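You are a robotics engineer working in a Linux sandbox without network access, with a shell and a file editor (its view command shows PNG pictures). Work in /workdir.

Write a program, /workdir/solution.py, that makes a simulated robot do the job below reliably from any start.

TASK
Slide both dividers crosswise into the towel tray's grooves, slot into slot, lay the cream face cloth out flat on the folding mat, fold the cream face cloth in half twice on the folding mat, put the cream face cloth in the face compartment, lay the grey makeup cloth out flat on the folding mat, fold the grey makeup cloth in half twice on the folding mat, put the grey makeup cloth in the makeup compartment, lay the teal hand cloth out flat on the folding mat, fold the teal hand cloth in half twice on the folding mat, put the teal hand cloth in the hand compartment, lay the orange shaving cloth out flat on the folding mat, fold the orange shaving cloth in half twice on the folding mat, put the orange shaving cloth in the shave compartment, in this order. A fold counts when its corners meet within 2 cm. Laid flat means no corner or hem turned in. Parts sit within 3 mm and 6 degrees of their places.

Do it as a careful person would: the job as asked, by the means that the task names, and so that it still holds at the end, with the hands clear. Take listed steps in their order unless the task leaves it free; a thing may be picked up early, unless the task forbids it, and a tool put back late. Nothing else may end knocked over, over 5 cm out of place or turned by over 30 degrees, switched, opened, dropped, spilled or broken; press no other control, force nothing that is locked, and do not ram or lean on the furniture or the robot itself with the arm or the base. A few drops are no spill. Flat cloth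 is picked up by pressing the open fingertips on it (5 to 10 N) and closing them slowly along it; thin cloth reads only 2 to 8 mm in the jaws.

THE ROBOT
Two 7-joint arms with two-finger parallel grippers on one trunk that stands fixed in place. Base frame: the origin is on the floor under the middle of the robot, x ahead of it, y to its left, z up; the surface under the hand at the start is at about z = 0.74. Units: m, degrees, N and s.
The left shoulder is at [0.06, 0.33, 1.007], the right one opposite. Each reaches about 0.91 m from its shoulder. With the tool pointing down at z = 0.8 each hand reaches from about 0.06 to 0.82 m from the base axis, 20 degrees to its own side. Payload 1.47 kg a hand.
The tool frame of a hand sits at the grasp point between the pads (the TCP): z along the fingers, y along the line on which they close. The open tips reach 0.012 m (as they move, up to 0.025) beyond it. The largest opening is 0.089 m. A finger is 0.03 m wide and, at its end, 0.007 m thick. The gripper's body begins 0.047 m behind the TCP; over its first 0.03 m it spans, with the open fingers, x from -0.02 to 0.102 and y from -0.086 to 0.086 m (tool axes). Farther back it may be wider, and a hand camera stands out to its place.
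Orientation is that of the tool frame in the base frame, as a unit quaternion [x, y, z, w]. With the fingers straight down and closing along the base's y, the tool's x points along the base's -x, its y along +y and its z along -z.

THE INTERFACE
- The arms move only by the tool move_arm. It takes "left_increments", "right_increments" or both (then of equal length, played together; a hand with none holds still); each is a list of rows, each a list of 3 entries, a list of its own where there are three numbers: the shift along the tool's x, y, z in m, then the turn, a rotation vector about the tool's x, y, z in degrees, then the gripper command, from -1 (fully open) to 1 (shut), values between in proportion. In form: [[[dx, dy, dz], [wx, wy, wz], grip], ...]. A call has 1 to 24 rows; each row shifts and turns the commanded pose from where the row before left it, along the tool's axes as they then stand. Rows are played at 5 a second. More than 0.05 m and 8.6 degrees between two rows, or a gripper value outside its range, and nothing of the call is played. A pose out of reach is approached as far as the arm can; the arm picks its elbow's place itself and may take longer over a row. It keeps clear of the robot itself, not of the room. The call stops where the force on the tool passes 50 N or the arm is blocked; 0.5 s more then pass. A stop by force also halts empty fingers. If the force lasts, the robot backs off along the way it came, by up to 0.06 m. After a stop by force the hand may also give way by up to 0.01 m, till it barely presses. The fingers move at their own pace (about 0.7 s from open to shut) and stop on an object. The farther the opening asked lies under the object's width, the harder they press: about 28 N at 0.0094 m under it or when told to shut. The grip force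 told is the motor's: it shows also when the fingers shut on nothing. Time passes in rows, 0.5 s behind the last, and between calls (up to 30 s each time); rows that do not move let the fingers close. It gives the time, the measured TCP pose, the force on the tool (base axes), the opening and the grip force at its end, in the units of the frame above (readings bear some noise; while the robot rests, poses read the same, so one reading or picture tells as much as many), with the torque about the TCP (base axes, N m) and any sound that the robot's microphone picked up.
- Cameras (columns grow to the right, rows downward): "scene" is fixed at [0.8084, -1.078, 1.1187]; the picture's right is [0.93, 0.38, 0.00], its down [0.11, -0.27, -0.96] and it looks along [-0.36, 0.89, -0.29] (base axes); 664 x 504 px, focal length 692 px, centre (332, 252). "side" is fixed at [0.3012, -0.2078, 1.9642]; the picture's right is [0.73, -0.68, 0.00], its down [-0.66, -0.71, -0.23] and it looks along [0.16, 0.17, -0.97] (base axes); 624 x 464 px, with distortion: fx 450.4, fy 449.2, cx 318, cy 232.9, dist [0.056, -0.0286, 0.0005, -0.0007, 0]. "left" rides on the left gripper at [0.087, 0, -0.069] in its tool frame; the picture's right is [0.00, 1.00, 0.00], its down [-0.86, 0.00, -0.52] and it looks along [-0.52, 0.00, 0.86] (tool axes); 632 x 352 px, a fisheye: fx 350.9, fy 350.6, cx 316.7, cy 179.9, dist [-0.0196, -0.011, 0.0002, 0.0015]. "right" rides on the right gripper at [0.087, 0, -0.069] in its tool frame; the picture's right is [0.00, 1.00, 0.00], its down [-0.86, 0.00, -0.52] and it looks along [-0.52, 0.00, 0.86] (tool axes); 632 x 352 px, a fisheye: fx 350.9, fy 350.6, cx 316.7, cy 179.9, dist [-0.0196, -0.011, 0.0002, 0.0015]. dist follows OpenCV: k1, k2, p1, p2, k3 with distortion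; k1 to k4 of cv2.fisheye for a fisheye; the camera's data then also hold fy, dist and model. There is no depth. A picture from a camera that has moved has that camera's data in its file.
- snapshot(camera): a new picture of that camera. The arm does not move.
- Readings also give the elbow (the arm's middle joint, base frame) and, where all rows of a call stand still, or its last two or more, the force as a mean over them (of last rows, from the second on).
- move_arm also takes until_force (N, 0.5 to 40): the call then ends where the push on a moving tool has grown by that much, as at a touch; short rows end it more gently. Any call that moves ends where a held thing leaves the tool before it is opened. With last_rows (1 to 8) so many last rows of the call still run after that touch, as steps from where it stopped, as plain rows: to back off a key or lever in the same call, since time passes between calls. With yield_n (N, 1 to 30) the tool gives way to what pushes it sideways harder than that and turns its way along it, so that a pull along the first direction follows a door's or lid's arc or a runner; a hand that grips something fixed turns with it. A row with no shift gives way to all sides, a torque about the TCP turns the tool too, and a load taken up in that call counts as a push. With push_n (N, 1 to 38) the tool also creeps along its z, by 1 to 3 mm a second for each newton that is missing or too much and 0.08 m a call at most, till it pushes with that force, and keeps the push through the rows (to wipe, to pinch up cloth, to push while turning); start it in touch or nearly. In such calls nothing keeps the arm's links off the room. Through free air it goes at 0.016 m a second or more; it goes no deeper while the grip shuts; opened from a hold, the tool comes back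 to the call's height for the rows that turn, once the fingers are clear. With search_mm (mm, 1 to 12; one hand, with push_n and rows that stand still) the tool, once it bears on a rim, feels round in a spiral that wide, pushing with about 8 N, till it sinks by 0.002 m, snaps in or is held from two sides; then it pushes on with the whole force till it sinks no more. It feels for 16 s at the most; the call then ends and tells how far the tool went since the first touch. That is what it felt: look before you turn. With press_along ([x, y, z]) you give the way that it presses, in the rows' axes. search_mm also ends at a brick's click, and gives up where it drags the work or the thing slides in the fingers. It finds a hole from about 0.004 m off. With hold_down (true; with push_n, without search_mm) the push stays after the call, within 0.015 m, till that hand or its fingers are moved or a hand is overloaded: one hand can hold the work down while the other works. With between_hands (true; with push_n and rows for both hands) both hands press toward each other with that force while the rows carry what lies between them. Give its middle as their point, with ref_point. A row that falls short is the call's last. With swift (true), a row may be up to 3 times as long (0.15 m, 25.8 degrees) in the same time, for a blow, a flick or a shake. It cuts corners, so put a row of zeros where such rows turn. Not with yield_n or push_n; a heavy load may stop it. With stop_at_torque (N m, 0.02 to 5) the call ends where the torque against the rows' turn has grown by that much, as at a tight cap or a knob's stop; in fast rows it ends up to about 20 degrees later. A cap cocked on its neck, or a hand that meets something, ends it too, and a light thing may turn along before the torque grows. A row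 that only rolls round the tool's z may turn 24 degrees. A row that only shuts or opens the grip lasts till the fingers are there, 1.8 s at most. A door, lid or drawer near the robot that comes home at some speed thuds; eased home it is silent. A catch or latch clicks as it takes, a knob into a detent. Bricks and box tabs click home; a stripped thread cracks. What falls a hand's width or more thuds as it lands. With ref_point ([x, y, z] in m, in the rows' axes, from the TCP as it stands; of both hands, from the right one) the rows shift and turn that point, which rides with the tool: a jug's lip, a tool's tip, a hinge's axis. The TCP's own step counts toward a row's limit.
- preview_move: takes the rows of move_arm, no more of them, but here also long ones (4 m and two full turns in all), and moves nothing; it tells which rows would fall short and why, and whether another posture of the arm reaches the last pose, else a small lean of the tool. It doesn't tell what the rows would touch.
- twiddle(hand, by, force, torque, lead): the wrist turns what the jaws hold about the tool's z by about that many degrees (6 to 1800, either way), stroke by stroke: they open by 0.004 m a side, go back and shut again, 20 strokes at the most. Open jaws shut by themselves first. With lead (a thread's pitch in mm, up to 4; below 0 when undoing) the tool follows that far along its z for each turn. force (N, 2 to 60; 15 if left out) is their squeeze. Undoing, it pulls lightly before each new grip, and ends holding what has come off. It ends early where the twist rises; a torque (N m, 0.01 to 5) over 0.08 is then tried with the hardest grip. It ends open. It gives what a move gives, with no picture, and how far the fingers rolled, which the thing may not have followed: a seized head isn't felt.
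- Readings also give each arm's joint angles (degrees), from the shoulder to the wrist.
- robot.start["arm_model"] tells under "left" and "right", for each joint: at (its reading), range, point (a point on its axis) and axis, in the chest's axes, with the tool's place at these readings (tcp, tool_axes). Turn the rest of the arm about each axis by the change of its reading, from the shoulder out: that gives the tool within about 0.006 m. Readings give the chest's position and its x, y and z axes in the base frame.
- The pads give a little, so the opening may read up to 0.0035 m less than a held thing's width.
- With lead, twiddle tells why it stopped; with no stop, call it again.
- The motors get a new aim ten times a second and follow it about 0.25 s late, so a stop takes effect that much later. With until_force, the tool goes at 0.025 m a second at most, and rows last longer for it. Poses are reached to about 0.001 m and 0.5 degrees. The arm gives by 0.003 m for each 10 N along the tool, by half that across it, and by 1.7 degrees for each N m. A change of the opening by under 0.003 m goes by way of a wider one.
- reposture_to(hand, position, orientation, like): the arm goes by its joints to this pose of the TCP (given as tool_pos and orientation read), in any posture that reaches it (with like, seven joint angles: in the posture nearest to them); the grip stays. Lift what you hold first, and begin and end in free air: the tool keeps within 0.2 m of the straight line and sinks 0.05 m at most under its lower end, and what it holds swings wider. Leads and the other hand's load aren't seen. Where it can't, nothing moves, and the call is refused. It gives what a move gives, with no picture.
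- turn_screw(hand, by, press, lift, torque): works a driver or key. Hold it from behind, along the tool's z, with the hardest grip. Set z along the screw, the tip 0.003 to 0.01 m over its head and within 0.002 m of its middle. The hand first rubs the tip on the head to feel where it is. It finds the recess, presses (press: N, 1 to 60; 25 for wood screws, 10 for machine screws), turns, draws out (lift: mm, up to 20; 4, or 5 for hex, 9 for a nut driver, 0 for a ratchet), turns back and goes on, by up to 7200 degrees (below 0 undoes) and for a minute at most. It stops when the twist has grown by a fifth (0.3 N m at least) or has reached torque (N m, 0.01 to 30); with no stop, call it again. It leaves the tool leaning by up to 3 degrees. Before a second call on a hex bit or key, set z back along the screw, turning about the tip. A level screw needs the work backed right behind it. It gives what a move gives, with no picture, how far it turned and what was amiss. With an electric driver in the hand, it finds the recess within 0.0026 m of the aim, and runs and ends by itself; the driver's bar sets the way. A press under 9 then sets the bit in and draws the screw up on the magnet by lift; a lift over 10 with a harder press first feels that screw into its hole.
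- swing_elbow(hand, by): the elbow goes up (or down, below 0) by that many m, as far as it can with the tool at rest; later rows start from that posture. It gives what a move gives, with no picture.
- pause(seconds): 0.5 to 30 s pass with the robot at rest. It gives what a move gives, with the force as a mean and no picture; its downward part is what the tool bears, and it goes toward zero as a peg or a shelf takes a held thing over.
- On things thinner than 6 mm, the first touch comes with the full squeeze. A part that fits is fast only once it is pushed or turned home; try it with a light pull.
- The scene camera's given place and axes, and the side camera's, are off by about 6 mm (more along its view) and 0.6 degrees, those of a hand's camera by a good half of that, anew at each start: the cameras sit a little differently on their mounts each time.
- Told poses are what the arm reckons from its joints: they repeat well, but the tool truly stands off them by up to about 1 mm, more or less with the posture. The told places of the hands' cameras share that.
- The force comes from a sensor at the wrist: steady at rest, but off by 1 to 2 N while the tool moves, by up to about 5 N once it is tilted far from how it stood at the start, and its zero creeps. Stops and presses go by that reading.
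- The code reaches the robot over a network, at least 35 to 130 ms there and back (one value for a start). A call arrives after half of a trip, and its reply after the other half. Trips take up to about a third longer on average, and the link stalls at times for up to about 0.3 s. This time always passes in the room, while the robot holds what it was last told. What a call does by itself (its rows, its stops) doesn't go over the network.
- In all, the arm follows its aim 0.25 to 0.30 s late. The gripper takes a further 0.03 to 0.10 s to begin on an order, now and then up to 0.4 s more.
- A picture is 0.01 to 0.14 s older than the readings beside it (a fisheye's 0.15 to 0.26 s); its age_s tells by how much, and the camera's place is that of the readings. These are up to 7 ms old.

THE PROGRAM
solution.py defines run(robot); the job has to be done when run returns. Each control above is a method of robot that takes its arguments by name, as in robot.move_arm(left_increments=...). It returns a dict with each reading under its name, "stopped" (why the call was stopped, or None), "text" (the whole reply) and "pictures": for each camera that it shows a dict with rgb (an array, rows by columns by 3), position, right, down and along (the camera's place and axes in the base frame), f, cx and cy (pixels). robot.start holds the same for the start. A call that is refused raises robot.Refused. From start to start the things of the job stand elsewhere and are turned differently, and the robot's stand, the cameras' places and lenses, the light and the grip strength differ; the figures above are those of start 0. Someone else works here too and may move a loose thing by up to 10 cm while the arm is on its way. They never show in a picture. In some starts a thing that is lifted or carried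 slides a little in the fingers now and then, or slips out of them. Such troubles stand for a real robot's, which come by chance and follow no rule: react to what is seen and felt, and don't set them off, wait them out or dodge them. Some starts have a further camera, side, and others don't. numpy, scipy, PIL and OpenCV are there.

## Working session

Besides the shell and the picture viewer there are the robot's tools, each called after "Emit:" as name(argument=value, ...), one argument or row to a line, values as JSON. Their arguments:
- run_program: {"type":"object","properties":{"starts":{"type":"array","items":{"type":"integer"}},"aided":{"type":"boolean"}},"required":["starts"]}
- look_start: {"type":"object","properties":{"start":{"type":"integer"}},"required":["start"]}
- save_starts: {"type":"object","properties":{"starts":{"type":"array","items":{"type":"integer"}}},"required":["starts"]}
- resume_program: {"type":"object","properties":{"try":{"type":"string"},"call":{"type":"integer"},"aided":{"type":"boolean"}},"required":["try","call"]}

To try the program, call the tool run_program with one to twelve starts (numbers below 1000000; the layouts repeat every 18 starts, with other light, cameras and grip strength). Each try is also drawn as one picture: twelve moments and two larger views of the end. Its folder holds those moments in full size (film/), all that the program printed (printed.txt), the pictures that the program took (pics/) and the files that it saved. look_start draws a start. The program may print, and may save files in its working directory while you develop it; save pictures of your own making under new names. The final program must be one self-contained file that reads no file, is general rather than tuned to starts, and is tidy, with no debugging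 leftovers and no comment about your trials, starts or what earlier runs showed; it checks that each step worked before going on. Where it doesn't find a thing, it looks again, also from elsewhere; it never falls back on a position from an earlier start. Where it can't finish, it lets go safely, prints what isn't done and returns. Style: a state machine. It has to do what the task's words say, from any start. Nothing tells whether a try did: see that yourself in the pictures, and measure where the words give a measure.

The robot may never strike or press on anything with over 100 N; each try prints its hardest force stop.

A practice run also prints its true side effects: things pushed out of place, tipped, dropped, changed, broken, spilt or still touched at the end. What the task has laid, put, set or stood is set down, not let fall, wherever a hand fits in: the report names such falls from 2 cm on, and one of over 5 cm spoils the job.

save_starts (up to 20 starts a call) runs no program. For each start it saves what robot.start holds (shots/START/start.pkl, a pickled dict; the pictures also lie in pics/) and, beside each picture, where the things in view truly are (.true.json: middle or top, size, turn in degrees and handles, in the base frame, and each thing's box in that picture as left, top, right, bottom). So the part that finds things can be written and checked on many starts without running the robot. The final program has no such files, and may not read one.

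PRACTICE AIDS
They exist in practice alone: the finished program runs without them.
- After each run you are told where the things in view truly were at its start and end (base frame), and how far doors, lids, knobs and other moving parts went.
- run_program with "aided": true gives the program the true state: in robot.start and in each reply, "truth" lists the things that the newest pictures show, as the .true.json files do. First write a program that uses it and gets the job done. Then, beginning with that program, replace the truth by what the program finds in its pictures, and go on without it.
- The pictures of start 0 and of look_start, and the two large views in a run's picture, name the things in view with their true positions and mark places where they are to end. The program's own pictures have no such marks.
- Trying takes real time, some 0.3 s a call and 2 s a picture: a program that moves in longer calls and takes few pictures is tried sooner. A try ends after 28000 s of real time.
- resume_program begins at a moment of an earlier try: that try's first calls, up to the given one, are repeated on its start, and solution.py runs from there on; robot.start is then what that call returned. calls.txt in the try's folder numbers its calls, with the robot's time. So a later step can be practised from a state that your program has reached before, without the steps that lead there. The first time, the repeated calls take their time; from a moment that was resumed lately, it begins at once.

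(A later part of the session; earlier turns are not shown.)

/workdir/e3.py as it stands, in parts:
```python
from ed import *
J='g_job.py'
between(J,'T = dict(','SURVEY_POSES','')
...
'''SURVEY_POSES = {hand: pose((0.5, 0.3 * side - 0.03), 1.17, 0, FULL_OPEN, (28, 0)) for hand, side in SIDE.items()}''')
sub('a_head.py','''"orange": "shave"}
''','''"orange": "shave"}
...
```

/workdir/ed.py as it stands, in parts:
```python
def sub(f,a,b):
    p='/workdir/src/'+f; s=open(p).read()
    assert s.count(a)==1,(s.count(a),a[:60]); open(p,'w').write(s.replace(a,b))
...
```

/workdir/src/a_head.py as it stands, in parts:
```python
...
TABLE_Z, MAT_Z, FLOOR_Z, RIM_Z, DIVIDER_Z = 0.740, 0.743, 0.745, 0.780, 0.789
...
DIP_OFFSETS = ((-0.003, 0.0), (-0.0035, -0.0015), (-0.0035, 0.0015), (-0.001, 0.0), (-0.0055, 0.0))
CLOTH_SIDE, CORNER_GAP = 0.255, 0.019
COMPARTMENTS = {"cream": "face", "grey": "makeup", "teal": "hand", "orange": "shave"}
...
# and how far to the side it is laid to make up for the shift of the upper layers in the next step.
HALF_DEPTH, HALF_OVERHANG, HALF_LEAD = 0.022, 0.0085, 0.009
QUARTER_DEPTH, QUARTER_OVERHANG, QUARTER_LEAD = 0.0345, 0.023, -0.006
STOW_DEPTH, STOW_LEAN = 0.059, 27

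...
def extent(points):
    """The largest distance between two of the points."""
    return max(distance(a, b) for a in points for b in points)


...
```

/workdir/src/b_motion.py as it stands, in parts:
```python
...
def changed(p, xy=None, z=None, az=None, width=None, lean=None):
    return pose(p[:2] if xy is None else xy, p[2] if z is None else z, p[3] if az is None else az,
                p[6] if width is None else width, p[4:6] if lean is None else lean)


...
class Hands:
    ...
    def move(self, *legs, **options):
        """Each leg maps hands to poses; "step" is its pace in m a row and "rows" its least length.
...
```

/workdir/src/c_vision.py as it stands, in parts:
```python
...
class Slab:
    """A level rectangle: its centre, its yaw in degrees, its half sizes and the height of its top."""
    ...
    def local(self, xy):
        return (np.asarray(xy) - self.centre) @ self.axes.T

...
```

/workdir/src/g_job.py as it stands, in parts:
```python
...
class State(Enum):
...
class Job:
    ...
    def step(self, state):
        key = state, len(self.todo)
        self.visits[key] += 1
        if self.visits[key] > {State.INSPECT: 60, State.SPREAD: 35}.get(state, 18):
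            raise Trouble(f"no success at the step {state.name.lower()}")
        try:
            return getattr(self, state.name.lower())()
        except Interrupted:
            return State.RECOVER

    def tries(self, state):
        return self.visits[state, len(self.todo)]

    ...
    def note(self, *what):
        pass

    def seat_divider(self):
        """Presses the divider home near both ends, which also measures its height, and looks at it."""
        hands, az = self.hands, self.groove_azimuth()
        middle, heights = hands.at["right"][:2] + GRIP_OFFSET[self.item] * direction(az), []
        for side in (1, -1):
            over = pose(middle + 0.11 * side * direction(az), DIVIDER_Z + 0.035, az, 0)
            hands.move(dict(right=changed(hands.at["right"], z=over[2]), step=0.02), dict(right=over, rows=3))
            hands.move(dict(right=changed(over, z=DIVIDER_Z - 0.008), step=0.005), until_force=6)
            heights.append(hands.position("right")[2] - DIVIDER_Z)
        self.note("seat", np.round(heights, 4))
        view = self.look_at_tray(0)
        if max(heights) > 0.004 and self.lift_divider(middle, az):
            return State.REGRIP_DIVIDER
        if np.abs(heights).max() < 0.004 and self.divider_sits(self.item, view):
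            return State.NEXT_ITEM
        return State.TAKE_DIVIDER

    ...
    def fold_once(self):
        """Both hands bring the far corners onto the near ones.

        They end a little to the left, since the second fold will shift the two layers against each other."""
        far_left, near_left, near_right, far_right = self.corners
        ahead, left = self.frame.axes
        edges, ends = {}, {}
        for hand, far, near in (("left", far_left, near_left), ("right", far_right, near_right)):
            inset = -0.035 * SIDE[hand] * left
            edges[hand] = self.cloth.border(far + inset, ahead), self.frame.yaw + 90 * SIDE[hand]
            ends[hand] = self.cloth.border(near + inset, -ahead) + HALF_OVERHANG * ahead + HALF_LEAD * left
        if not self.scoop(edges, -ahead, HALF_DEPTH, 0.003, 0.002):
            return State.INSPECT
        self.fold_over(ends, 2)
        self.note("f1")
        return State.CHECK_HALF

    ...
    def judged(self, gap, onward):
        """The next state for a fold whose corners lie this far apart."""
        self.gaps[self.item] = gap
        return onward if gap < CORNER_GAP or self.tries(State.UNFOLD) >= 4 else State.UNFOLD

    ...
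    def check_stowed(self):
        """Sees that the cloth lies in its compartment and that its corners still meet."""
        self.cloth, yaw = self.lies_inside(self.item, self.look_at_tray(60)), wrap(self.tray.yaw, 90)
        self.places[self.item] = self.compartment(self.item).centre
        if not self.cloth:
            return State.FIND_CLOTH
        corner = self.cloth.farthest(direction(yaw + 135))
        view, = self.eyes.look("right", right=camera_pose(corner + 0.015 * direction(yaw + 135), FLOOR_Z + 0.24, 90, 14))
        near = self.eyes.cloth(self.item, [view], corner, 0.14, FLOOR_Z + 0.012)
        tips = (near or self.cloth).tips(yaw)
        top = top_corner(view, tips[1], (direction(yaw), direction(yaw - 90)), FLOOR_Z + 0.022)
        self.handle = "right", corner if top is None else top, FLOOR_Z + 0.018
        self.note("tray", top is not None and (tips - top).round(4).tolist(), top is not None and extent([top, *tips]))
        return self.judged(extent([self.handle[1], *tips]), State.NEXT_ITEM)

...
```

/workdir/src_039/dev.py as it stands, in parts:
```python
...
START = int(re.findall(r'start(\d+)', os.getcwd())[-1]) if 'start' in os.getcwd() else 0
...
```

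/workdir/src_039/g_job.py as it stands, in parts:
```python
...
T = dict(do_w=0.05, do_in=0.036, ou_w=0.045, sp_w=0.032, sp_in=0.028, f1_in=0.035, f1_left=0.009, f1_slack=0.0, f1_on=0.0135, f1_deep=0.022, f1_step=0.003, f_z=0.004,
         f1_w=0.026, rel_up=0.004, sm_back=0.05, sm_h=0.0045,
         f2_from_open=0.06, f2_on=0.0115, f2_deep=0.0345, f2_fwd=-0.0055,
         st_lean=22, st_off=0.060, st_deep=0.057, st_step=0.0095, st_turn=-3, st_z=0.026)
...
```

```bash
cd /workdir; cp -r src src_040; python - <<'E'
from ed import *
sub('g_job.py','''        self.note("tray", top is not None and (tips - top).round(4).tolist(), top is not None and extent([top, *tips]))
        return self.judged(extent([self.handle[1], *tips]), State.NEXT_ITEM)''','''        seen = Slab(self.handle[1], yaw, (0, 0), 0).local(tips)
        covered = (seen[:, 0].min(), -0.002), (0, seen[:, 1].max())
        self.note("tray", top is not None and (tips - top).round(4).tolist(), extent([(0, 0), *seen, *covered]))
        return self.judged(extent([(0, 0), *seen, *covered]), State.NEXT_ITEM)''')
sub('a_head.py','CLOTH_SIDE, CORNER_GAP = 0.255, 0.019','CLOTH_SIDE, CORNER_GAP, REFOLDS = 0.255, 0.0185, 6')
sub('g_job.py','self.tries(State.UNFOLD) >= 4','self.tries(State.UNFOLD) >= REFOLDS')
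sub('a_head.py','HALF_DEPTH, HALF_OVERHANG, HALF_LEAD = 0.022, 0.0085, 0.009','HALF_DEPTH, HALF_OVERHANG, HALF_LEAD = 0.022, {"left": 0.006, "right": 0.0105}, 0.009')
sub('g_job.py','HALF_OVERHANG * ahead','HALF_OVERHANG[hand] * ahead')
sub('a_head.py','STOW_DEPTH, STOW_LEAN = 0.059, 27','STOW_DEPTH, STOW_LEAN = 0.062, 27')
sub('g_job.py','''            hands.move(dict(right=changed(over, z=DIVIDER_Z - 0.008), step=0.005), until_force=6)''','''            hands.move(dict(right=changed(over, z=DIVIDER_Z + 0.014), step=0.005),
                       dict(right=changed(over, z=DIVIDER_Z - 0.008), step=0.002), until_force=6)''')
sub('g_job.py','{State.INSPECT: 60, State.SPREAD: 35}.get(state, 18)','{State.INSPECT: 80, State.SPREAD: 45}.get(state, 24)')
E
cat > src/x3.py <<'E'
VAR=dict(STOW_DEPTH=(.061,.065))
class Exp(Dev):
    LIMIT=1600; SNAP=(); LOOPS=12
    def tune(s):
        k=(START%6)*4+list(COMPARTMENTS).index(s.item); r=np.random.default_rng(5)
        for n,v in VAR.items(): T[n]=globals()[n]=v[r.permutation(24)[k]%len(v)]
E
./b.sh x3; cat src/b_motion.py; sed -n 1,205p src/c_vision.py
```

```text
built ok 1675 lines
# ---------------------------------------------------------------- motion

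def pose(xy, z, az, width, lean=(0.0, 0.0)):
    """A hand's state: fingertip place, azimuth of its camera side, lean of the fingers (degrees toward x, y), opening."""
    return np.array([xy[0], xy[1], z, az, lean[0], lean[1], width], float)


def changed(p, xy=None, z=None, az=None, width=None, lean=None):
    return pose(p[:2] if xy is None else xy, p[2] if z is None else z, p[3] if az is None else az,
                p[6] if width is None else width, p[4:6] if lean is None else lean)


def shifted(p, xy=(0.0, 0.0), z=0.0, **others):
    return changed(p, xy=p[:2] + xy, z=p[2] + z, **others)


def backed(p, by):
    """The pose drawn back along its fingers."""
    return p - np.r_[rotation_of(p).apply([0, 0, by]), 0, 0, 0, 0]


def rotation_of(p):
    return Rotation.from_rotvec([p[5], -p[4], 0], degrees=True) * Rotation.from_euler("xz", [180, p[3]], degrees=True)


def tip_reach(width):
    """How far the fingertips stand beyond the TCP; they swing on links of 55 mm."""
    return np.sqrt(0.055 ** 2 - (width / 2 - 0.009) ** 2) - 0.030


def tcp_of(p):
    return p[:3] - rotation_of(p).apply([0, 0, tip_reach(p[6])])


def camera_pose(xy, z, az, lean=0.0):
    """The pose of the open hand that brings its camera to a place."""
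    p = pose(xy, z, az, FULL_OPEN, lean * direction(az))
    return p - np.r_[rotation_of(p).apply(CAMERA_FROM_TIPS), 0, 0, 0, 0]


def grip_command(width):
    return float(np.clip(1 - 2 * width / FULL_OPEN, -1, 1))


class Arm:
    """Kinematics of one arm."""

    def __init__(self, start, hand):
        model = start["arm_model"][hand]
        axes, origin = np.array(start["chest axes"]).T, np.array(start["chest position"])
        self.at, self.range = np.array(model["at"]), np.array(model["range"])
        self.points = np.array(model["point"]) @ axes.T + origin
        self.axes = np.array([unit(axes @ a) for a in model["axis"]])
        self.tcp = axes @ model["tcp"] + origin
        self.tool = Rotation.from_matrix(axes @ np.array(model["tool_axes"]).T).as_matrix()
        self.shoulder = self.points[0, :2]

    def forward(self, joints):
        turn, shift, points, axes = np.eye(3), np.zeros(3), [], []
        steps = Rotation.from_rotvec(self.axes * np.radians(joints - self.at)[:, None]).as_matrix()
        for point, axis, step in zip(self.points, self.axes, steps):
            points.append(turn @ point + shift)
            axes.append(turn @ axis)
            shift, turn = shift + turn @ (point - step @ point), turn @ step
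        return turn @ self.tcp + shift, turn @ self.tool, np.array(points), np.array(axes)

    def posture(self, p, swing):
        """Joint angles that reach a pose with the elbow up, or swung aside by so many degrees of the first joint."""
        goal = rotation_of(p).as_matrix()
        rest = np.array([self.outward(p[:2]) * self.axes[0, 2] + swing, 10, -swing, 100, 0, 70, 0])
        joints = rest.copy()
        for i in range(60):
            tcp, tool, points, axes = self.forward(joints)
            error = np.r_[tcp_of(p) - tcp, 0.3 * Rotation.from_matrix(goal @ tool.T).as_rotvec()]
            jac = np.vstack([np.cross(axes, tcp - points).T, 0.3 * axes.T])
            inverse = jac.T @ np.linalg.inv(jac @ jac.T + 1e-4 * np.eye(6))
            step = np.degrees(inverse @ error)
            if i < 45:
                step += (np.eye(7) - inverse @ jac) @ ((rest - joints) * [0.1, 0.02, 0.2, 0.02, 0.05, 0.05, 0.02])
            step *= min(1.0, 15 / (np.abs(step).max() + 1e-9))
            joints = np.clip(joints + step, self.range[:, 0] + 5, self.range[:, 1] - 5)
        return joints

    def outward(self, xy):
        return heading(np.asarray(xy) - self.shoulder)

    def azimuth(self, xy, az, period=360.0):
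        """The azimuth equal to az (up to the period) that is nearest to the middle of the wrist's range."""
        return self.outward(xy) + wrap(az - self.outward(xy), period)

    def lean(self, xy, z=MAT_Z, wanted=(0.0, 0.0)):
        """The lean of the fingers, nearest to the wanted one, with which the arm reaches a place."""
        reach = np.asarray(xy) - self.shoulder
        leans = wanted + np.outer(np.arange(0, 70, 0.5), unit(reach))
        fingers = Rotation.from_rotvec(leans @ [[0, -1, 0], [1, 0, 0]], degrees=True).apply([0, 0, -1])
        stretch = np.linalg.norm(lifted(xy, z) - HAND_LENGTH * fingers - self.points[0], axis=1)
        lean = leans[np.maximum(stretch, ARM_LENGTH - 0.06 * np.clip(z - MAT_Z, 0, 0.15)).argmin()]
        nearest = np.sqrt(max(FOLDED_LENGTH ** 2 - (z + HAND_LENGTH - self.points[0, 2]) ** 2, 0))
        too_near = np.degrees((nearest - np.linalg.norm(reach)) / HAND_LENGTH) + lean @ unit(reach)
        return lean - unit(reach) * max(too_near, 0)

    def reaching(self, p):
        return changed(p, lean=self.lean(p[:2], p[2], p[4:6]))

    def overhead(self, xy, z, az=None, lean=28.0):
        """A pose from which the camera looks down on a place."""
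        az = self.outward(xy) if az is None else az
        place = xy - 0.04 * direction(az)
        limit = 0.69 + 0.25 * np.sin(np.radians(lean)) * (direction(az) @ unit(place - self.shoulder))
        place = self.shoulder + unit(place - self.shoulder) * np.clip(distance(place, self.shoulder), 0.22, limit)
        return pose(place, z, az, FULL_OPEN, lean * direction(az))


class Hands:
    """Moves both hands along straight legs between poses and keeps track of what was commanded."""

    def __init__(self, robot):
        self.robot, self.reading = robot, robot.start
        self.arms = {hand: Arm(robot.start, hand) for hand in HANDS}
        self.at = {}
        for hand in HANDS:
            self.resync(hand, 0.0 if self.width(hand) < 0.015 else self.width(hand))

    def width(self, hand):
        return self.reading[hand + "_grip_width"]

    def force(self, hand):
        return np.array(self.reading[hand + "_force"])

    def torque(self, hand):
        return np.array(self.reading[hand + "_ft_torque"])

    def holds(self, hand):
        return self.at[hand][6] == 0 and 0.0008 < self.width(hand) < 0.026

    def position(self, hand):
        return self.reading[hand + "_tool_pos"] + self.rotation(hand).apply([0, 0, tip_reach(self.width(hand))])

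    def rotation(self, hand):
        return Rotation.from_quat(self.reading[hand + "_orientation"])

    def measured(self, hand):
        place, turn = self.position(hand), self.rotation(hand)
        fingers = turn.apply([0, 0, 1])
        lean = unit(fingers[:2]) * np.degrees(np.arctan2(np.linalg.norm(fingers[:2]), -fingers[2]))
        upright = Rotation.from_rotvec([lean[1], -lean[0], 0], degrees=True).inv() * turn
        az = self.arms[hand].azimuth(place[:2], heading(upright.apply([1, 0, 0])))
        return pose(place, place[2], az, self.width(hand), lean)

    def resync(self, hand, width):
        self.at[hand] = changed(self.measured(hand), width=width)

    def reposture(self, hand, goal, swing=0.0):
        with suppress(self.robot.Refused):
            self.reading = self.robot.reposture_to(
                hand=hand, position=tcp_of(goal).tolist(), orientation=rotation_of(goal).as_quat().tolist(),
                like=self.arms[hand].posture(goal, swing).tolist())
            self.at[hand] = changed(goal, width=self.at[hand][6])

    def travel(self, **goals):
        """Brings hands to their goals by way of the free air above the table; tells whether they got there."""
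        goals = {hand: self.arms[hand].reaching(p) for hand, p in goals.items()}
        legs = [{hand: changed(p, z=max(p[2], CLEAR_Z)) for hand, p in goals.items()}]
        if min(self.at[hand][2] for hand in goals) < CLEAR_Z - 0.01:
            legs.insert(0, {hand: changed(self.at[hand], z=max(self.at[hand][2], CLEAR_Z)) for hand in goals})
        if any(self.holds(hand) for hand in goals):
            self.carry(*legs, goals, goals)
        else:
            self.move(*legs, dict(goals, step=0.04), goals, swift=True)
        for hand, goal in goals.items():
            if not self.arrived(hand, goal) or (self.wound_up(hand) and not self.holds(hand)):
                self.move({hand: changed(self.at[hand], z=max(self.at[hand][2], CLEAR_Z + 0.06))})
                self.reposture(hand, self.arms[hand].reaching(changed(goal, z=max(goal[2], CLEAR_Z + 0.06))))
                self.move({hand: goal})
            self.resync(hand, goal[6])
        return all(self.arrived(hand, goal, slack=2) for hand, goal in goals.items())

    def wound_up(self, hand):
        """Whether the first joint, which the third can undo, has drifted far from the way that the arm points."""
        arm = self.arms[hand]
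        return abs(self.reading[hand + "_joint angles"][0] * arm.axes[0, 2] - arm.outward(self.at[hand][:2])) > 60

    def arrived(self, hand, goal, slack=1):
        return (distance(self.reading[hand + "_tool_pos"], tcp_of(goal)) < 0.006 * slack
                and (self.rotation(hand) * rotation_of(goal).inv()).magnitude() < np.radians(4) * slack)

    def move(self, *legs, **options):
        """Each leg maps hands to poses; "step" is its pace in m a row and "rows" its least length.

        Returns whether the whole way was played."""
        used = [hand for hand in HANDS if any(hand in leg for leg in legs)]
        pace, turn_pace = (0.07, 20.0) if options.get("swift") else (0.046, 8.2)
        track = {hand: [self.at[hand]] for hand in used}
        for leg in legs:
            spans = {hand: self.arms[hand].reaching(leg[hand]) - track[hand][-1] if hand in leg else np.zeros(7)
                     for hand in used}
            count = int(np.ceil(max([leg.get("rows", 1)] + [max(
                np.linalg.norm(s[:3]) / leg.get("step", pace),
                (np.linalg.norm(s[3:6]) + 0.3 * min(abs(s[3]), np.linalg.norm(s[4:6]))) / turn_pace)
                for s in spans.values()])))
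            for hand in used:
                first = track[hand][-1]
                track[hand] += [first + spans[hand] * (k + 1) / count for k in range(count)]
        rows = [dict(zip(used, poses)) for poses in zip(*track.values())][1:]
        self.play({hand: track[hand][:25] for hand in used}, options)
        stop, short, done = self.reading["stopped"], self.fell_short(), 24
        if stop:
            if "left the tool" not in stop or any(self.at[hand][6] == 0 for hand in used):
                return False
            done = int(re.search(r"\d+", stop)[0]) - 1
        elif short:
            done = int(re.search(r"\d+", short)[0])
            if any(distance(self.reading[hand + "_tool_pos"], tcp_of(p)) > 0.012 for hand, p in rows[done - 1].items()):
                return False
        return not rows[done:] or self.move(*rows[done:], **options)

    def fell_short(self):
        return next((text for key, text in self.reading.items() if "out of reach" in key), None)

    def carry(self, *legs, **options):
        if not self.move(*legs, **options):
            raise Interrupted

    def play(self, track, options):
        rows = {}
        for hand, poses in track.items():
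            turns = [rotation_of(p) for p in poses]
            rows[hand + "_increments"] = [
                [ra.inv().apply(tcp_of(b) - tcp_of(a)).round(6).tolist(),
                 (ra.inv() * rb).as_rotvec(degrees=True).round(4).tolist(), grip_command(b[6])]
                for a, b, ra, rb in zip(poses, poses[1:], turns, turns[1:])]
        self.reading = self.robot.move_arm(**rows, **options)
        for hand, poses in track.items():
            self.at[hand] = poses[-1]
            if self.reading["stopped"] or self.fell_short():
                self.resync(hand, poses[-1][6])
            elif "push_n" in options:
                fingers = rotation_of(poses[-1]).apply([0, 0, 1])
                crept = (self.position(hand) - poses[-1][:3] - 0.0003 * self.force(hand)) @ fingers
                self.at[hand] = poses[-1] + np.r_[crept * fingers, 0, 0, 0, 0]


# ---------------------------------------------------------------- cameras

class Slab:
    """A level rectangle: its centre, its yaw in degrees, its half sizes and the height of its top."""

    def __init__(self, centre, yaw, half, z):
        self.centre, self.yaw, self.half, self.z = np.array(centre, float), float(yaw), np.array(half, float), z
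        self.axes = np.array([direction(yaw), direction(yaw + 90)])

    def at(self, *local):
        return self.centre + np.squeeze(local) @ self.axes

    def local(self, xy):
        return (np.asarray(xy) - self.centre) @ self.axes.T

    def outside(self, xy):
        """How far points lie outside; negative inside."""
        return (np.abs(self.local(xy)) - self.half).max(-1)

    def midline(self, share):
        """Points along a share of the line through the centre in the yaw's direction."""
        return self.centre + np.outer(np.linspace(-share, share, 9) * self.half[0], self.axes[0])

    def placed(self, x, y, yaw):
        return Slab((x, y), yaw, self.half, self.z)


class Grid:
    """A level raster: rows run along the yaw's direction and columns to its left."""

    def __init__(self, centre, half, z, cell=0.001, yaw=0.0):
        self.frame, self.cell = Slab(centre, yaw, np.broadcast_to(half, 2), z), cell
        shape = np.round(2 * self.frame.half / cell).astype(int) + 1
        self.xy = self.frame.at(np.stack(np.indices(shape), -1) * cell - self.frame.half)
        self.points = np.dstack([self.xy, np.full(shape, z)])

    def disc(self, diameter):
        return cv2.getStructuringElement(cv2.MORPH_ELLIPSE, (int(diameter / self.cell) | 1,) * 2)

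    def blob(self, mask, thinnest):
        """The largest part of a mask, without holes and without streaks thinner than the given width."""
        parts, count = ndimage.label(cv2.morphologyEx(mask.astype(np.uint8), cv2.MORPH_OPEN, self.disc(thinnest)))
        if count == 0:
            return np.zeros_like(mask)
        core = parts == 1 + np.argmax(np.bincount(parts.ravel())[1:])
        return ndimage.binary_fill_holes(mask & (cv2.dilate(core.astype(np.uint8), self.disc(thinnest)) > 0))

    def snug(self, mask, rgb):
        """The mask with its border moved to where the colour is halfway between those of its two sides."""
        def blur(image):
            return cv2.GaussianBlur(image, (0, 0), 0.004 / self.cell).reshape(image.shape)

        seen, rgb = np.isfinite(rgb[..., 0]), np.nan_to_num(rgb)
        sides = [cv2.erode((side & seen).astype(np.float32), self.disc(0.009))[..., None] for side in (mask, ~mask)]
        inner, outer = (blur(rgb * side) / (blur(side) + 1e-9) for side in sides)
        border = (sum(sides) == 0) & (np.minimum(*map(blur, sides)) > 0.001)
        return np.where(border[..., 0] & seen, ((rgb - 0.45 * inner - 0.55 * outer) * (inner - outer)).sum(-1) > 0, mask)

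    def area(self, mask):
        return mask.sum() * self.cell ** 2

    def outline(self, mask):
        """The border of a mask's largest part: points 1 mm apart, counter-clockwise."""
        contours = cv2.findContours(mask.astype(np.uint8), cv2.RETR_EXTERNAL, cv2.CHAIN_APPROX_NONE)[0]
        columns, rows = max(contours, key=cv2.contourArea)[:, 0].T
        points = ndimage.gaussian_filter1d(self.xy[rows, columns], 1.5, axis=0, mode="wrap")
        if cv2.contourArea(points.astype(np.float32), True) < 0:
            points = points[::-1]
        points = np.vstack([points, points[:1]])
        way = np.r_[0, np.cumsum(np.linalg.norm(np.diff(points, axis=0), axis=1))]
        return np.column_stack([np.interp(np.arange(0, way[-1], 0.001), way, c) for c in points.T])


class View:
    """A picture of a hand camera, with the table's colour and a correction of the camera's seat on its mount."""

    def __init__(self, picture, white, mount):
        self.picture = picture
        self.focal = np.array([picture["f"], picture["fy"]])
        self.centre = np.array([picture["cx"], picture["cy"]])
        self.told = Rotation.from_matrix(np.column_stack([picture[k] for k in ("right", "down", "along")]))
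        self.seat(mount)
        self.rgb = ((picture["rgb"] + 4.0) / (white + 4.0)).astype(np.float32)
        self.glare = 250 / (white.max() + 4.0)
        overexposed = (picture["rgb"].max(2) >= 250) & (self.rgb.min(2) > 0.7 * self.glare)
        self.rgb[overexposed] = self.rgb[overexposed].max(1, keepdims=True)

    def seat(self, mount):
        self.place = self.picture["position"] + self.told.apply(mount[:3])
        self.axes = (self.told * Rotation.from_rotvec(mount[3:])).as_matrix()

    def hide(self, points):
        """Blanks what lies behind the convex body of these points."""
        if ((points - self.place) @ self.axes[:, 2]).max() > 0:
            mask = np.zeros(self.rgb.shape[:2], np.uint8)
            cv2.fillConvexPoly(mask, cv2.convexHull(self.pixels(points).round().astype(np.int32)), 1)
            self.rgb[mask > 0] = np.nan

    def bend(self, angle):
        return angle * np.polyval(np.r_[self.picture["dist"][::-1], 1], angle ** 2)

    def pixels(self, points):
        local = (np.asarray(points) - self.place) @ self.axes
        radius = np.hypot(local[..., 0], local[..., 1]) + 1e-12
        angle = np.minimum(np.arctan2(radius, local[..., 2]), 1.4)
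        return local[..., :2] * (self.bend(angle) / radius)[..., None] * self.focal + self.centre

    def rays(self, pixels):
        flat = (np.asarray(pixels) - self.centre) / self.focal
        bent = np.linalg.norm(flat, axis=-1) + 1e-12
        angle = bent
        for _ in range(8):
            angle = angle + bent - self.bend(angle)
        return np.concatenate([flat * (np.sin(angle) / bent)[..., None], np.cos(angle)[..., None]], -1) @ self.axes.T

    def on_plane(self, pixels, z):
        rays = self.rays(pixels)
        return self.place[:2] + rays[..., :2] * ((z - self.place[2]) / rays[..., 2])[..., None]

    def sample(self, points):
        """Colours relative to the table's at an array (rows, columns, 3) of points; NaN where unseen."""
        where = self.pixels(points).astype(np.float32)
        return cv2.remap(self.rgb, where[..., 0], where[..., 1], cv2.INTER_LINEAR, borderValue=(np.nan,) * 3)


def composite(views, grid):
    """The grid's colours, each from the nearest camera that sees it."""
    samples = np.array([view.sample(grid.points) for view in views])
    far = np.array([np.linalg.norm(grid.xy - view.place[:2], axis=-1) for view in views]) + 9 * np.isnan(samples[..., 0])
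    return np.take_along_axis(samples, far.argmin(0)[None, ..., None], 0)[0]


def tones(rgb):
    """Log brightness, red over green, and yellow over blue less the yellowing of shadows."""
    r, g, b = np.moveaxis(np.log(rgb), -1, 0)
    brightness = (r + g + b) / 3
    return np.stack([brightness, r - g, (r + g) / 2 - b + 0.1 * brightness], -1)


def shows(rgb, *names):
    """Where the colours are nearest to one of the named surfaces."""
    misfit = (((tones(rgb)[..., None, :] - np.float32(list(TONES.values()))) * np.float32([0.05, 1.5, 1])) ** 2).sum(-1)
    return np.isin(misfit.argmin(-1), [list(TONES).index(name) for name in names]) & np.isfinite(rgb[..., 0])


def peak(values):
    """The index of each row's maximum, between whole numbers."""
    index = np.nan_to_num(values[:, 1:-1], nan=-np.inf).argmax(1) + 1
    a, b, c = (values[np.arange(len(values)), index + k] for k in (-1, 0, 1))
    return index + np.clip(np.nan_to_num(0.5 * (a - c) / (a - 2 * b + c - 1e-12)), -1, 1)


def border_pixels(view, slab, name, reach):
    """Where the borders of the mat or the tray show in a view: (axis, sign, height, pixels) for each side."""
    sides, across = [], np.arange(-reach - 0.005, reach + 0.005, 0.0005)
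    for axis, sign in ((0, 1), (0, -1), (1, 1), (1, -1)):
        z = TABLE_Z if sign * slab.local(view.place[:2])[axis] > slab.half[axis] else slab.z
        out = sign * slab.axes[axis]
        feet = slab.centre + out * slab.half[axis] + np.outer(
            np.linspace(-0.92, 0.92, 30) * slab.half[1 - axis], slab.axes[1 - axis])
        rgb = np.mean([view.sample(lifted(feet[:, None] + across[:, None] * out + shift * left_of(out), z))
                       for shift in (-0.003, -0.001, 0.001, 0.003)], 0)
        contrast = rgb @ ((-1, 0, 1) if name == "tray" else (0, 0, 1))
        index = 10 + peak(ndimage.gaussian_filter1d(contrast, 1.5, axis=1, order=1)[:, 10:-10])
        rows, whole = np.arange(len(feet)), index.round().astype(int)
        inner, outer = (rows, whole - 7), (rows, whole + 7)
        good = shows(rgb[inner], *SURFACES[name]) & (contrast[outer] > contrast[inner] + 0.12)
        good &= shows(rgb[outer], "table", "cream") | (shows(rgb[outer], "mat") & (name != "mat"))
        points = feet + np.outer(across[0] + 0.0005 * index, out)
        sides.append((axis, sign, z, view.pixels(lifted(points[good], z))))
    return sides


def border_misfit(view, slab, sides):
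    return np.concatenate([sign * slab.local(view.on_plane(pixels, z))[:, axis] - slab.half[axis]
                           for axis, sign, z, pixels in sides])


def fit_slab(slab, name, views):
    """Moves a slab onto its borders in the views; returns the misfit of its worst side, and the slab."""
    for reach in (0.02, 0.008):
        borders = [(view, border_pixels(view, slab, name, reach)) for view in views]
        side_of = np.concatenate([np.full(len(side[3]), k) for _, sides in borders for k, side in enumerate(sides)])
        seen = np.flatnonzero(np.bincount(side_of, minlength=4) >= 4)
        if len(seen) < 3:
            return np.inf, slab
        fit = optimize.least_squares(
            lambda x: np.concatenate([border_misfit(view, slab.placed(*x), sides) for view, sides in borders]),
            np.r_[slab.centre, slab.yaw], loss="soft_l1", f_scale=0.001, x_scale=[0.001, 0.001, 0.2], ftol=1e-4)
        slab = slab.placed(*fit.x)
    return max(np.median(np.abs(fit.fun[side_of == k])) for k in seen), slab


def likeliest(grid, evidence, half):
    """The centre and yaw of the rectangle that covers the most evidence."""
    stencil, best = Grid((0, 0), 0.3, 0, grid.cell), []
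    for yaw in range(-90, 90, 3):
        inside = Slab((0, 0), yaw, half, 0).outside(stencil.xy) < 0
        score = cv2.filter2D(evidence.astype(np.float32), -1, (inside / inside.sum()).astype(np.float32),
                             borderType=cv2.BORDER_CONSTANT)
        best.append((score.max(), yaw, grid.xy.reshape(-1, 2)[score.argmax()]))
    _, yaw, centre = max(best)
    return centre, yaw
```

Emit:
run_program(
  starts=[3168,3169,3170,3171,3172,3173],
  aided=true,
)

```text
start 3168: the program ran to its end; ended at 932 s after 437 calls; force stops 0; side effects: none; picture: runs/041_start3168/film.png
truly, at the start (base frame, m): short tray divider middle [0.695, -0.37, 0.766], turned -90.0 degrees; long tray divider middle [0.735, -0.37, 0.766], turned -90.0 degrees; cream face cloth middle [0.365, 0.347, 0.758], its own corners [[0.293, 0.293, 0.743], [0.389, 0.271, 0.744], [0.455, 0.288, 0.743], [0.33, 0.472, 0.748]], 40% lying open; folding mat top [0.415, 0.05, 0.743], turned -90.0 degrees; face compartment top [0.389, -0.255, 0.745], turned -90.0 degrees; grey makeup cloth middle [0.69, 0.414, 0.76], its own corners [[0.758, 0.331, 0.743], [0.731, 0.436, 0.743], [0.71, 0.511, 0.746], [0.582, 0.347, 0.749]], 35% lying open; makeup compartment top [0.389, -0.426, 0.745], turned -90.0 degrees; teal hand cloth middle [0.663, 0.178, 0.758], its own corners [[0.659, 0.261, 0.747], [0.713, 0.177, 0.743], [0.532, 0.115, 0.747], [0.755, 0.107, 0.745]], 39% lying open; hand compartment top [0.57, -0.255, 0.745], turned -90.0 degrees; orange shaving cloth middle [0.646, -0.061, 0.759], its own corners [[0.585, 0.019, 0.743], [0.601, -0.076, 0.743], [0.6, -0.151, 0.745], [0.772, -0.018, 0.749]], 39% lying open; shave compartment top [0.57,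 -0.426, 0.745], turned -90.0 degrees; bamboo towel tray middle [0.48, -0.34, 0.76], turned -90.0 degrees
truly, at the end (base frame, m): short tray divider middle [0.485, -0.349, 0.767], turned -90.0 degrees; long tray divider middle [0.485, -0.348, 0.767], turned 0.0 degrees; cream face cloth middle [0.392, -0.269, 0.757], its own corners [[0.336, -0.21, 0.765], [0.337, -0.2, 0.759], [0.334, -0.199, 0.753], [0.333, -0.21, 0.748]], 26% lying open; folding mat top [0.415, 0.05, 0.743], turned -90.0 degrees; face compartment top [0.395, -0.263, 0.745], turned -90.0 degrees; grey makeup cloth middle [0.392, -0.441, 0.757], its own corners [[0.338, -0.382, 0.765], [0.339, -0.371, 0.76], [0.337, -0.368, 0.752], [0.331, -0.382, 0.748]], 27% lying open; makeup compartment top [0.394, -0.434, 0.745], turned -90.0 degrees; teal hand cloth middle [0.571, -0.272, 0.757], its own corners [[0.513, -0.209, 0.762], [0.512, -0.199, 0.753], [0.51, -0.215, 0.749], [0.515, -0.215, 0.768]], 27% lying open; hand compartment top [0.576, -0.264, 0.745], turned -90.0 degrees; orange shaving cloth middle [0.57, -0.442, 0.757], its own corners [[0.514, -0.374, 0.753], [0.511, -0.383, 0.748], [0.512, -0.386, 0.765], [0.513, -0.371, 0.761]], 26% lying open; shave compartment top [0.575, -0.435, 0.745], turned -90.0 degrees; bamboo towel tray middle [0.485, -0.349, 0.76], turned -90.0 degrees
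Done: the dividers sit and the four cloths are stowed.
wall 2308 began 02:00:13

start 3169: the program ran to its end; ended at 1613 s after 713 calls; force stops 0; side effects: none; picture: runs/041_start3169/film.png
truly, at the start (base frame, m): short tray divider middle [0.645, -0.32, 0.766], turned -90.0 degrees; long tray divider middle [0.685, -0.32, 0.766], turned -90.0 degrees; cream face cloth middle [0.315, 0.419, 0.76], its own corners [[0.241, 0.363, 0.743], [0.326, 0.382, 0.743], [0.4, 0.372, 0.75], [0.267, 0.539, 0.749]], 37% lying open; folding mat top [0.365, 0.1, 0.743], turned -90.0 degrees; face compartment top [0.339, -0.205, 0.745], turned -90.0 degrees; grey makeup cloth middle [0.6, 0.478, 0.76], its own corners [[0.653, 0.403, 0.743], [0.637, 0.492, 0.743], [0.637, 0.569, 0.744], [0.485, 0.431, 0.748]], 37% lying open; makeup compartment top [0.339, -0.376, 0.745], turned -90.0 degrees; teal hand cloth middle [0.65, 0.234, 0.757], its own corners [[0.654, 0.325, 0.743], [0.709, 0.24, 0.743], [0.524, 0.165, 0.744], [0.746, 0.165, 0.744]], 38% lying open; hand compartment top [0.52, -0.205, 0.745], turned -90.0 degrees; orange shaving cloth middle [0.621, -0.004, 0.759], its own corners [[0.566, 0.079, 0.743], [0.588, -0.021, 0.742], [0.585, -0.096, 0.746], [0.741, 0.049, 0.747]], 37% lying open; shave compartment top [0.52, -0.376, 0.745], turned -90.0 degrees; bamboo towel tray middle [0.43, -0.29, 0.76], turned -90.0 degrees
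truly, at the end (base frame, m): short tray divider middle [0.436, -0.295, 0.767], turned -89.0 degrees; long tray divider middle [0.435, -0.295, 0.767], turned 1.0 degrees; cream face cloth middle [0.342, -0.215, 0.757], its own corners [[0.287, -0.158, 0.764], [0.29, -0.145, 0.76], [0.278, -0.149, 0.753], [0.274, -0.161, 0.748]], 28% lying open; folding mat top [0.365, 0.1, 0.743], turned -90.0 degrees; face compartment top [0.343, -0.212, 0.745], turned -89.0 degrees; grey makeup cloth middle [0.34, -0.389, 0.757], its own corners [[0.282, -0.323, 0.76], [0.278, -0.335, 0.769], [0.282, -0.331, 0.748], [0.282, -0.319, 0.754]], 27% lying open; makeup compartment top [0.346, -0.383, 0.745], turned -89.0 degrees; teal hand cloth middle [0.386, 0.102, 0.75], its own corners [[0.497, -0.01, 0.751], [0.522, 0.21, 0.761], [0.37, 0.085, 0.746], [0.24, 0.008, 0.746]], 68% lying open; hand compartment top [0.524, -0.209, 0.745], turned -89.0 degrees; orange shaving cloth middle [0.621, -0.004, 0.759], its own corners [[0.566, 0.079, 0.743], [0.588, -0.021, 0.742], [0.585, -0.096, 0.746], [0.741, 0.049, 0.747]], 37% lying open; shave compartment top [0.527, -0.38, 0.745], turned -89.0 degrees; bamboo towel tray middle [0.435, -0.296, 0.76], turned -89.0 degrees
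Not done: teal, orange - dev limit
wall 3644 began 02:00:15

start 3170: the program ran to its end; ended at 1231 s after 574 calls; force stops 0; side effects: none; picture: runs/041_start3170/film.png
truly, at the start (base frame, m): short tray divider middle [0.695, -0.37, 0.766], turned -90.0 degrees; long tray divider middle [0.735, -0.37, 0.766], turned -90.0 degrees; cream face cloth middle [0.392, 0.361, 0.76], its own corners [[0.318, 0.306, 0.743], [0.413, 0.287, 0.744], [0.477, 0.304, 0.743], [0.361, 0.485, 0.749]], 37% lying open; folding mat top [0.415, 0.05, 0.743], turned -90.0 degrees; face compartment top [0.389, -0.255, 0.745], turned -90.0 degrees; grey makeup cloth middle [0.704, 0.432, 0.759], its own corners [[0.776, 0.376, 0.743], [0.737, 0.461, 0.743], [0.7, 0.536, 0.745], [0.609, 0.341, 0.749]], 38% lying open; makeup compartment top [0.389, -0.425, 0.745], turned -90.0 degrees; teal hand cloth middle [0.688, 0.158, 0.76], its own corners [[0.692, 0.244, 0.765], [0.751, 0.165, 0.743], [0.553, 0.125, 0.748], [0.762, 0.065, 0.746]], 38% lying open; hand compartment top [0.57, -0.255, 0.745], turned -90.0 degrees; orange shaving cloth middle [0.646, -0.06, 0.759], its own corners [[0.585, 0.019, 0.743], [0.601, -0.076, 0.743], [0.6, -0.151, 0.745], [0.772, -0.018, 0.749]], 39% lying open; shave compartment top [0.57, -0.425, 0.745], turned -90.0 degrees; bamboo towel tray middle [0.48, -0.34, 0.76], turned -90.0 degrees
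truly, at the end (base frame, m): short tray divider middle [0.483, -0.348, 0.767], turned -90.0 degrees; long tray divider middle [0.482, -0.347, 0.767], turned 0.0 degrees; cream face cloth middle [0.386, -0.269, 0.757], its own corners [[0.331, -0.21, 0.765], [0.331, -0.2, 0.758], [0.325, -0.2, 0.751], [0.323, -0.216, 0.748]], 27% lying open; folding mat top [0.415, 0.05, 0.743], turned -90.0 degrees; face compartment top [0.392, -0.262, 0.745], turned -90.0 degrees; grey makeup cloth middle [0.386, -0.438, 0.758], its own corners [[0.329, -0.383, 0.765], [0.326, -0.373, 0.759], [0.326, -0.371, 0.753], [0.327, -0.38, 0.748]], 27% lying open; makeup compartment top [0.392, -0.433, 0.745], turned -90.0 degrees; teal hand cloth middle [0.566, -0.267, 0.757], its own corners [[0.51, -0.211, 0.768], [0.504, -0.209, 0.749], [0.506, -0.197, 0.754], [0.51, -0.199, 0.762]], 28% lying open; hand compartment top [0.573, -0.262, 0.745], turned -90.0 degrees; orange shaving cloth middle [0.565, -0.441, 0.757], its own corners [[0.508, -0.387, 0.767], [0.507, -0.381, 0.748], [0.51, -0.371, 0.752], [0.506, -0.374, 0.757]], 27% lying open; shave compartment top [0.573, -0.433, 0.745], turned -90.0 degrees; bamboo towel tray middle [0.482, -0.348, 0.76], turned -90.0 degrees
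Done: the dividers sit and the four cloths are stowed.
wall 3149 began 02:00:15

start 3171: the program ran to its end; ended at 1356 s after 632 calls; force stops 0; side effects: none; picture: runs/041_start3171/film.png
truly, at the start (base frame, m): short tray divider middle [0.645, -0.42, 0.766], turned -90.0 degrees; long tray divider middle [0.685, -0.42, 0.766], turned -90.0 degrees; cream face cloth middle [0.333, 0.323, 0.76], its own corners [[0.261, 0.267, 0.743], [0.354, 0.254, 0.744], [0.418, 0.27, 0.743], [0.292, 0.444, 0.748]], 37% lying open; folding mat top [0.365, 0.0, 0.743], turned -90.0 degrees; face compartment top [0.339, -0.305, 0.745], turned -90.0 degrees; grey makeup cloth middle [0.664, 0.337, 0.76], its own corners [[0.716, 0.264, 0.743], [0.734, 0.365, 0.744], [0.717, 0.422, 0.743], [0.546, 0.297, 0.748]], 36% lying open; makeup compartment top [0.339, -0.476, 0.745], turned -90.0 degrees; teal hand cloth middle [0.641, 0.128, 0.759], its own corners [[0.639, 0.209, 0.75], [0.695, 0.124, 0.743], [0.509, 0.09, 0.747], [0.723, 0.044, 0.746]], 37% lying open; hand compartment top [0.52, -0.305, 0.745], turned -90.0 degrees; orange shaving cloth middle [0.596, -0.111, 0.759], its own corners [[0.535, -0.031, 0.743], [0.551, -0.126, 0.743], [0.55, -0.201, 0.745], [0.722, -0.068, 0.749]], 39% lying open; shave compartment top [0.52, -0.476, 0.745], turned -90.0 degrees; bamboo towel tray middle [0.43, -0.39, 0.76], turned -90.0 degrees
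truly, at the end (base frame, m): short tray divider middle [0.438, -0.396, 0.767], turned -90.0 degrees; long tray divider middle [0.438, -0.396, 0.767], turned 0.0 degrees; cream face cloth middle [0.339, -0.315, 0.757], its own corners [[0.282, -0.258, 0.765], [0.284, -0.244, 0.759], [0.282, -0.247, 0.753], [0.284, -0.257, 0.748]], 28% lying open; folding mat top [0.365, 0.0, 0.743], turned -90.0 degrees; face compartment top [0.347, -0.311, 0.745], turned -90.0 degrees; grey makeup cloth middle [0.346, -0.485, 0.757], its own corners [[0.294, -0.415, 0.759], [0.285, -0.428, 0.766], [0.293, -0.424, 0.748], [0.292, -0.415, 0.754]], 26% lying open; makeup compartment top [0.347, -0.482, 0.745], turned -90.0 degrees; teal hand cloth middle [0.525, -0.313, 0.759], its own corners [[0.465, -0.259, 0.77], [0.466, -0.255, 0.748], [0.465, -0.253, 0.753], [0.465, -0.246, 0.757]], 26% lying open; hand compartment top [0.528, -0.31, 0.745], turned -90.0 degrees; orange shaving cloth middle [0.521, -0.485, 0.757], its own corners [[0.46, -0.417, 0.751], [0.456, -0.43, 0.748], [0.462, -0.433, 0.766], [0.464, -0.42, 0.758]], 27% lying open; shave compartment top [0.528, -0.481, 0.745], turned -90.0 degrees; bamboo towel tray middle [0.437, -0.396, 0.76], turned -90.0 degrees
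Done: the dividers sit and the four cloths are stowed.
wall 3294 began 02:00:11

start 3172: the program ran to its end; ended at 992 s after 450 calls; force stops 0; side effects: none; picture: runs/041_start3172/film.png
truly, at the start (base frame, m): short tray divider middle [0.645, -0.42, 0.766], turned -90.0 degrees; long tray divider middle [0.685, -0.42, 0.766], turned -90.0 degrees; cream face cloth middle [0.323, 0.295, 0.76], its own corners [[0.255, 0.229, 0.743], [0.34, 0.251, 0.743], [0.408, 0.245, 0.746], [0.283, 0.416, 0.748]], 37% lying open; folding mat top [0.365, 0.0, 0.743], turned -90.0 degrees; face compartment top [0.339, -0.305, 0.745], turned -90.0 degrees; grey makeup cloth middle [0.625, 0.327, 0.76], its own corners [[0.678, 0.252, 0.743], [0.662, 0.342, 0.743], [0.661, 0.418, 0.743], [0.51, 0.281, 0.748]], 36% lying open; makeup compartment top [0.339, -0.476, 0.745], turned -90.0 degrees; teal hand cloth middle [0.622, 0.113, 0.758], its own corners [[0.626, 0.202, 0.749], [0.677, 0.11, 0.743], [0.49, 0.065, 0.746], [0.702, 0.032, 0.745]], 37% lying open; hand compartment top [0.52, -0.305, 0.745], turned -90.0 degrees; orange shaving cloth middle [0.596, -0.111, 0.759], its own corners [[0.535, -0.031, 0.743], [0.551, -0.126, 0.743], [0.55, -0.201, 0.745], [0.722, -0.068, 0.749]], 39% lying open; shave compartment top [0.52, -0.476, 0.745], turned -90.0 degrees; bamboo towel tray middle [0.43, -0.39, 0.76], turned -90.0 degrees
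truly, at the end (base frame, m): short tray divider middle [0.436, -0.399, 0.767], turned -90.0 degrees; long tray divider middle [0.436, -0.398, 0.767], turned 0.0 degrees; cream face cloth middle [0.344, -0.317, 0.757], its own corners [[0.289, -0.259, 0.766], [0.29, -0.25, 0.762], [0.286, -0.247, 0.753], [0.282, -0.258, 0.748]], 27% lying open; folding mat top [0.365, 0.0, 0.743], turned -90.0 degrees; face compartment top [0.345, -0.313, 0.745], turned -90.0 degrees; grey makeup cloth middle [0.338, -0.491, 0.757], its own corners [[0.273, -0.427, 0.754], [0.284, -0.422, 0.758], [0.283, -0.434, 0.768], [0.27, -0.44, 0.748]], 27% lying open; makeup compartment top [0.345, -0.484, 0.745], turned -90.0 degrees; teal hand cloth middle [0.525, -0.32, 0.757], its own corners [[0.469, -0.25, 0.754], [0.467, -0.255, 0.76], [0.466, -0.265, 0.767], [0.464, -0.26, 0.748]], 26% lying open; hand compartment top [0.526, -0.313, 0.745], turned -90.0 degrees; orange shaving cloth middle [0.519, -0.49, 0.757], its own corners [[0.461, -0.423, 0.759], [0.467, -0.417, 0.753], [0.464, -0.427, 0.748], [0.463, -0.433, 0.765]], 27% lying open; shave compartment top [0.526, -0.484, 0.745], turned -90.0 degrees; bamboo towel tray middle [0.435, -0.399, 0.76], turned -90.0 degrees
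Done: the dividers sit and the four cloths are stowed.
wall 2433 began 02:00:09

start 3173: the program ran to its end; ended at 884 s after 411 calls; force stops 0; side effects: none; picture: runs/041_start3173/film.png
truly, at the start (base frame, m): short tray divider middle [0.695, -0.37, 0.766], turned -90.0 degrees; long tray divider middle [0.735, -0.37, 0.766], turned -90.0 degrees; cream face cloth middle [0.388, 0.357, 0.761], its own corners [[0.304, 0.298, 0.748], [0.405, 0.318, 0.743], [0.485, 0.331, 0.745], [0.327, 0.467, 0.749]], 35% lying open; folding mat top [0.415, 0.05, 0.743], turned -90.0 degrees; face compartment top [0.389, -0.255, 0.745], turned -90.0 degrees; grey makeup cloth middle [0.701, 0.392, 0.759], its own corners [[0.749, 0.306, 0.744], [0.752, 0.401, 0.743], [0.768, 0.47, 0.744], [0.569, 0.381, 0.748]], 39% lying open; makeup compartment top [0.389, -0.426, 0.745], turned -90.0 degrees; teal hand cloth middle [0.672, 0.163, 0.758], its own corners [[0.676, 0.252, 0.749], [0.727, 0.16, 0.743], [0.54, 0.115, 0.746], [0.752, 0.082, 0.745]], 37% lying open; hand compartment top [0.57, -0.255, 0.745], turned -90.0 degrees; orange shaving cloth middle [0.646, -0.061, 0.759], its own corners [[0.585, 0.019, 0.743], [0.601, -0.076, 0.743], [0.6, -0.151, 0.745], [0.772, -0.018, 0.749]], 39% lying open; shave compartment top [0.57, -0.426, 0.745], turned -90.0 degrees; bamboo towel tray middle [0.48, -0.34, 0.76], turned -90.0 degrees
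truly, at the end (base frame, m): short tray divider middle [0.488, -0.344, 0.767], turned -89.0 degrees; long tray divider middle [0.488, -0.344, 0.767], turned 1.0 degrees; cream face cloth middle [0.389, -0.265, 0.757], its own corners [[0.332, -0.197, 0.759], [0.336, -0.193, 0.752], [0.337, -0.204, 0.748], [0.332, -0.208, 0.765]], 26% lying open; folding mat top [0.415, 0.05, 0.743], turned -90.0 degrees; face compartment top [0.396, -0.26, 0.745], turned -89.0 degrees; grey makeup cloth middle [0.393, -0.436, 0.757], its own corners [[0.335, -0.368, 0.759], [0.335, -0.38, 0.767], [0.337, -0.376, 0.748], [0.338, -0.365, 0.754]], 26% lying open; makeup compartment top [0.398, -0.431, 0.745], turned -89.0 degrees; teal hand cloth middle [0.572, -0.265, 0.758], its own corners [[0.514, -0.197, 0.755], [0.511, -0.2, 0.76], [0.511, -0.213, 0.766], [0.517, -0.205, 0.748]], 27% lying open; hand compartment top [0.577, -0.258, 0.745], turned -89.0 degrees; orange shaving cloth middle [0.574, -0.437, 0.757], its own corners [[0.515, -0.37, 0.759], [0.514, -0.367, 0.751], [0.517, -0.377, 0.748], [0.514, -0.385, 0.765]], 27% lying open; shave compartment top [0.579, -0.429, 0.745], turned -89.0 degrees; bamboo towel tray middle [0.487, -0.344, 0.76], turned -89.0 degrees
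Done: the dividers sit and the four cloths are stowed.
wall 1936 began 02:00:15
```

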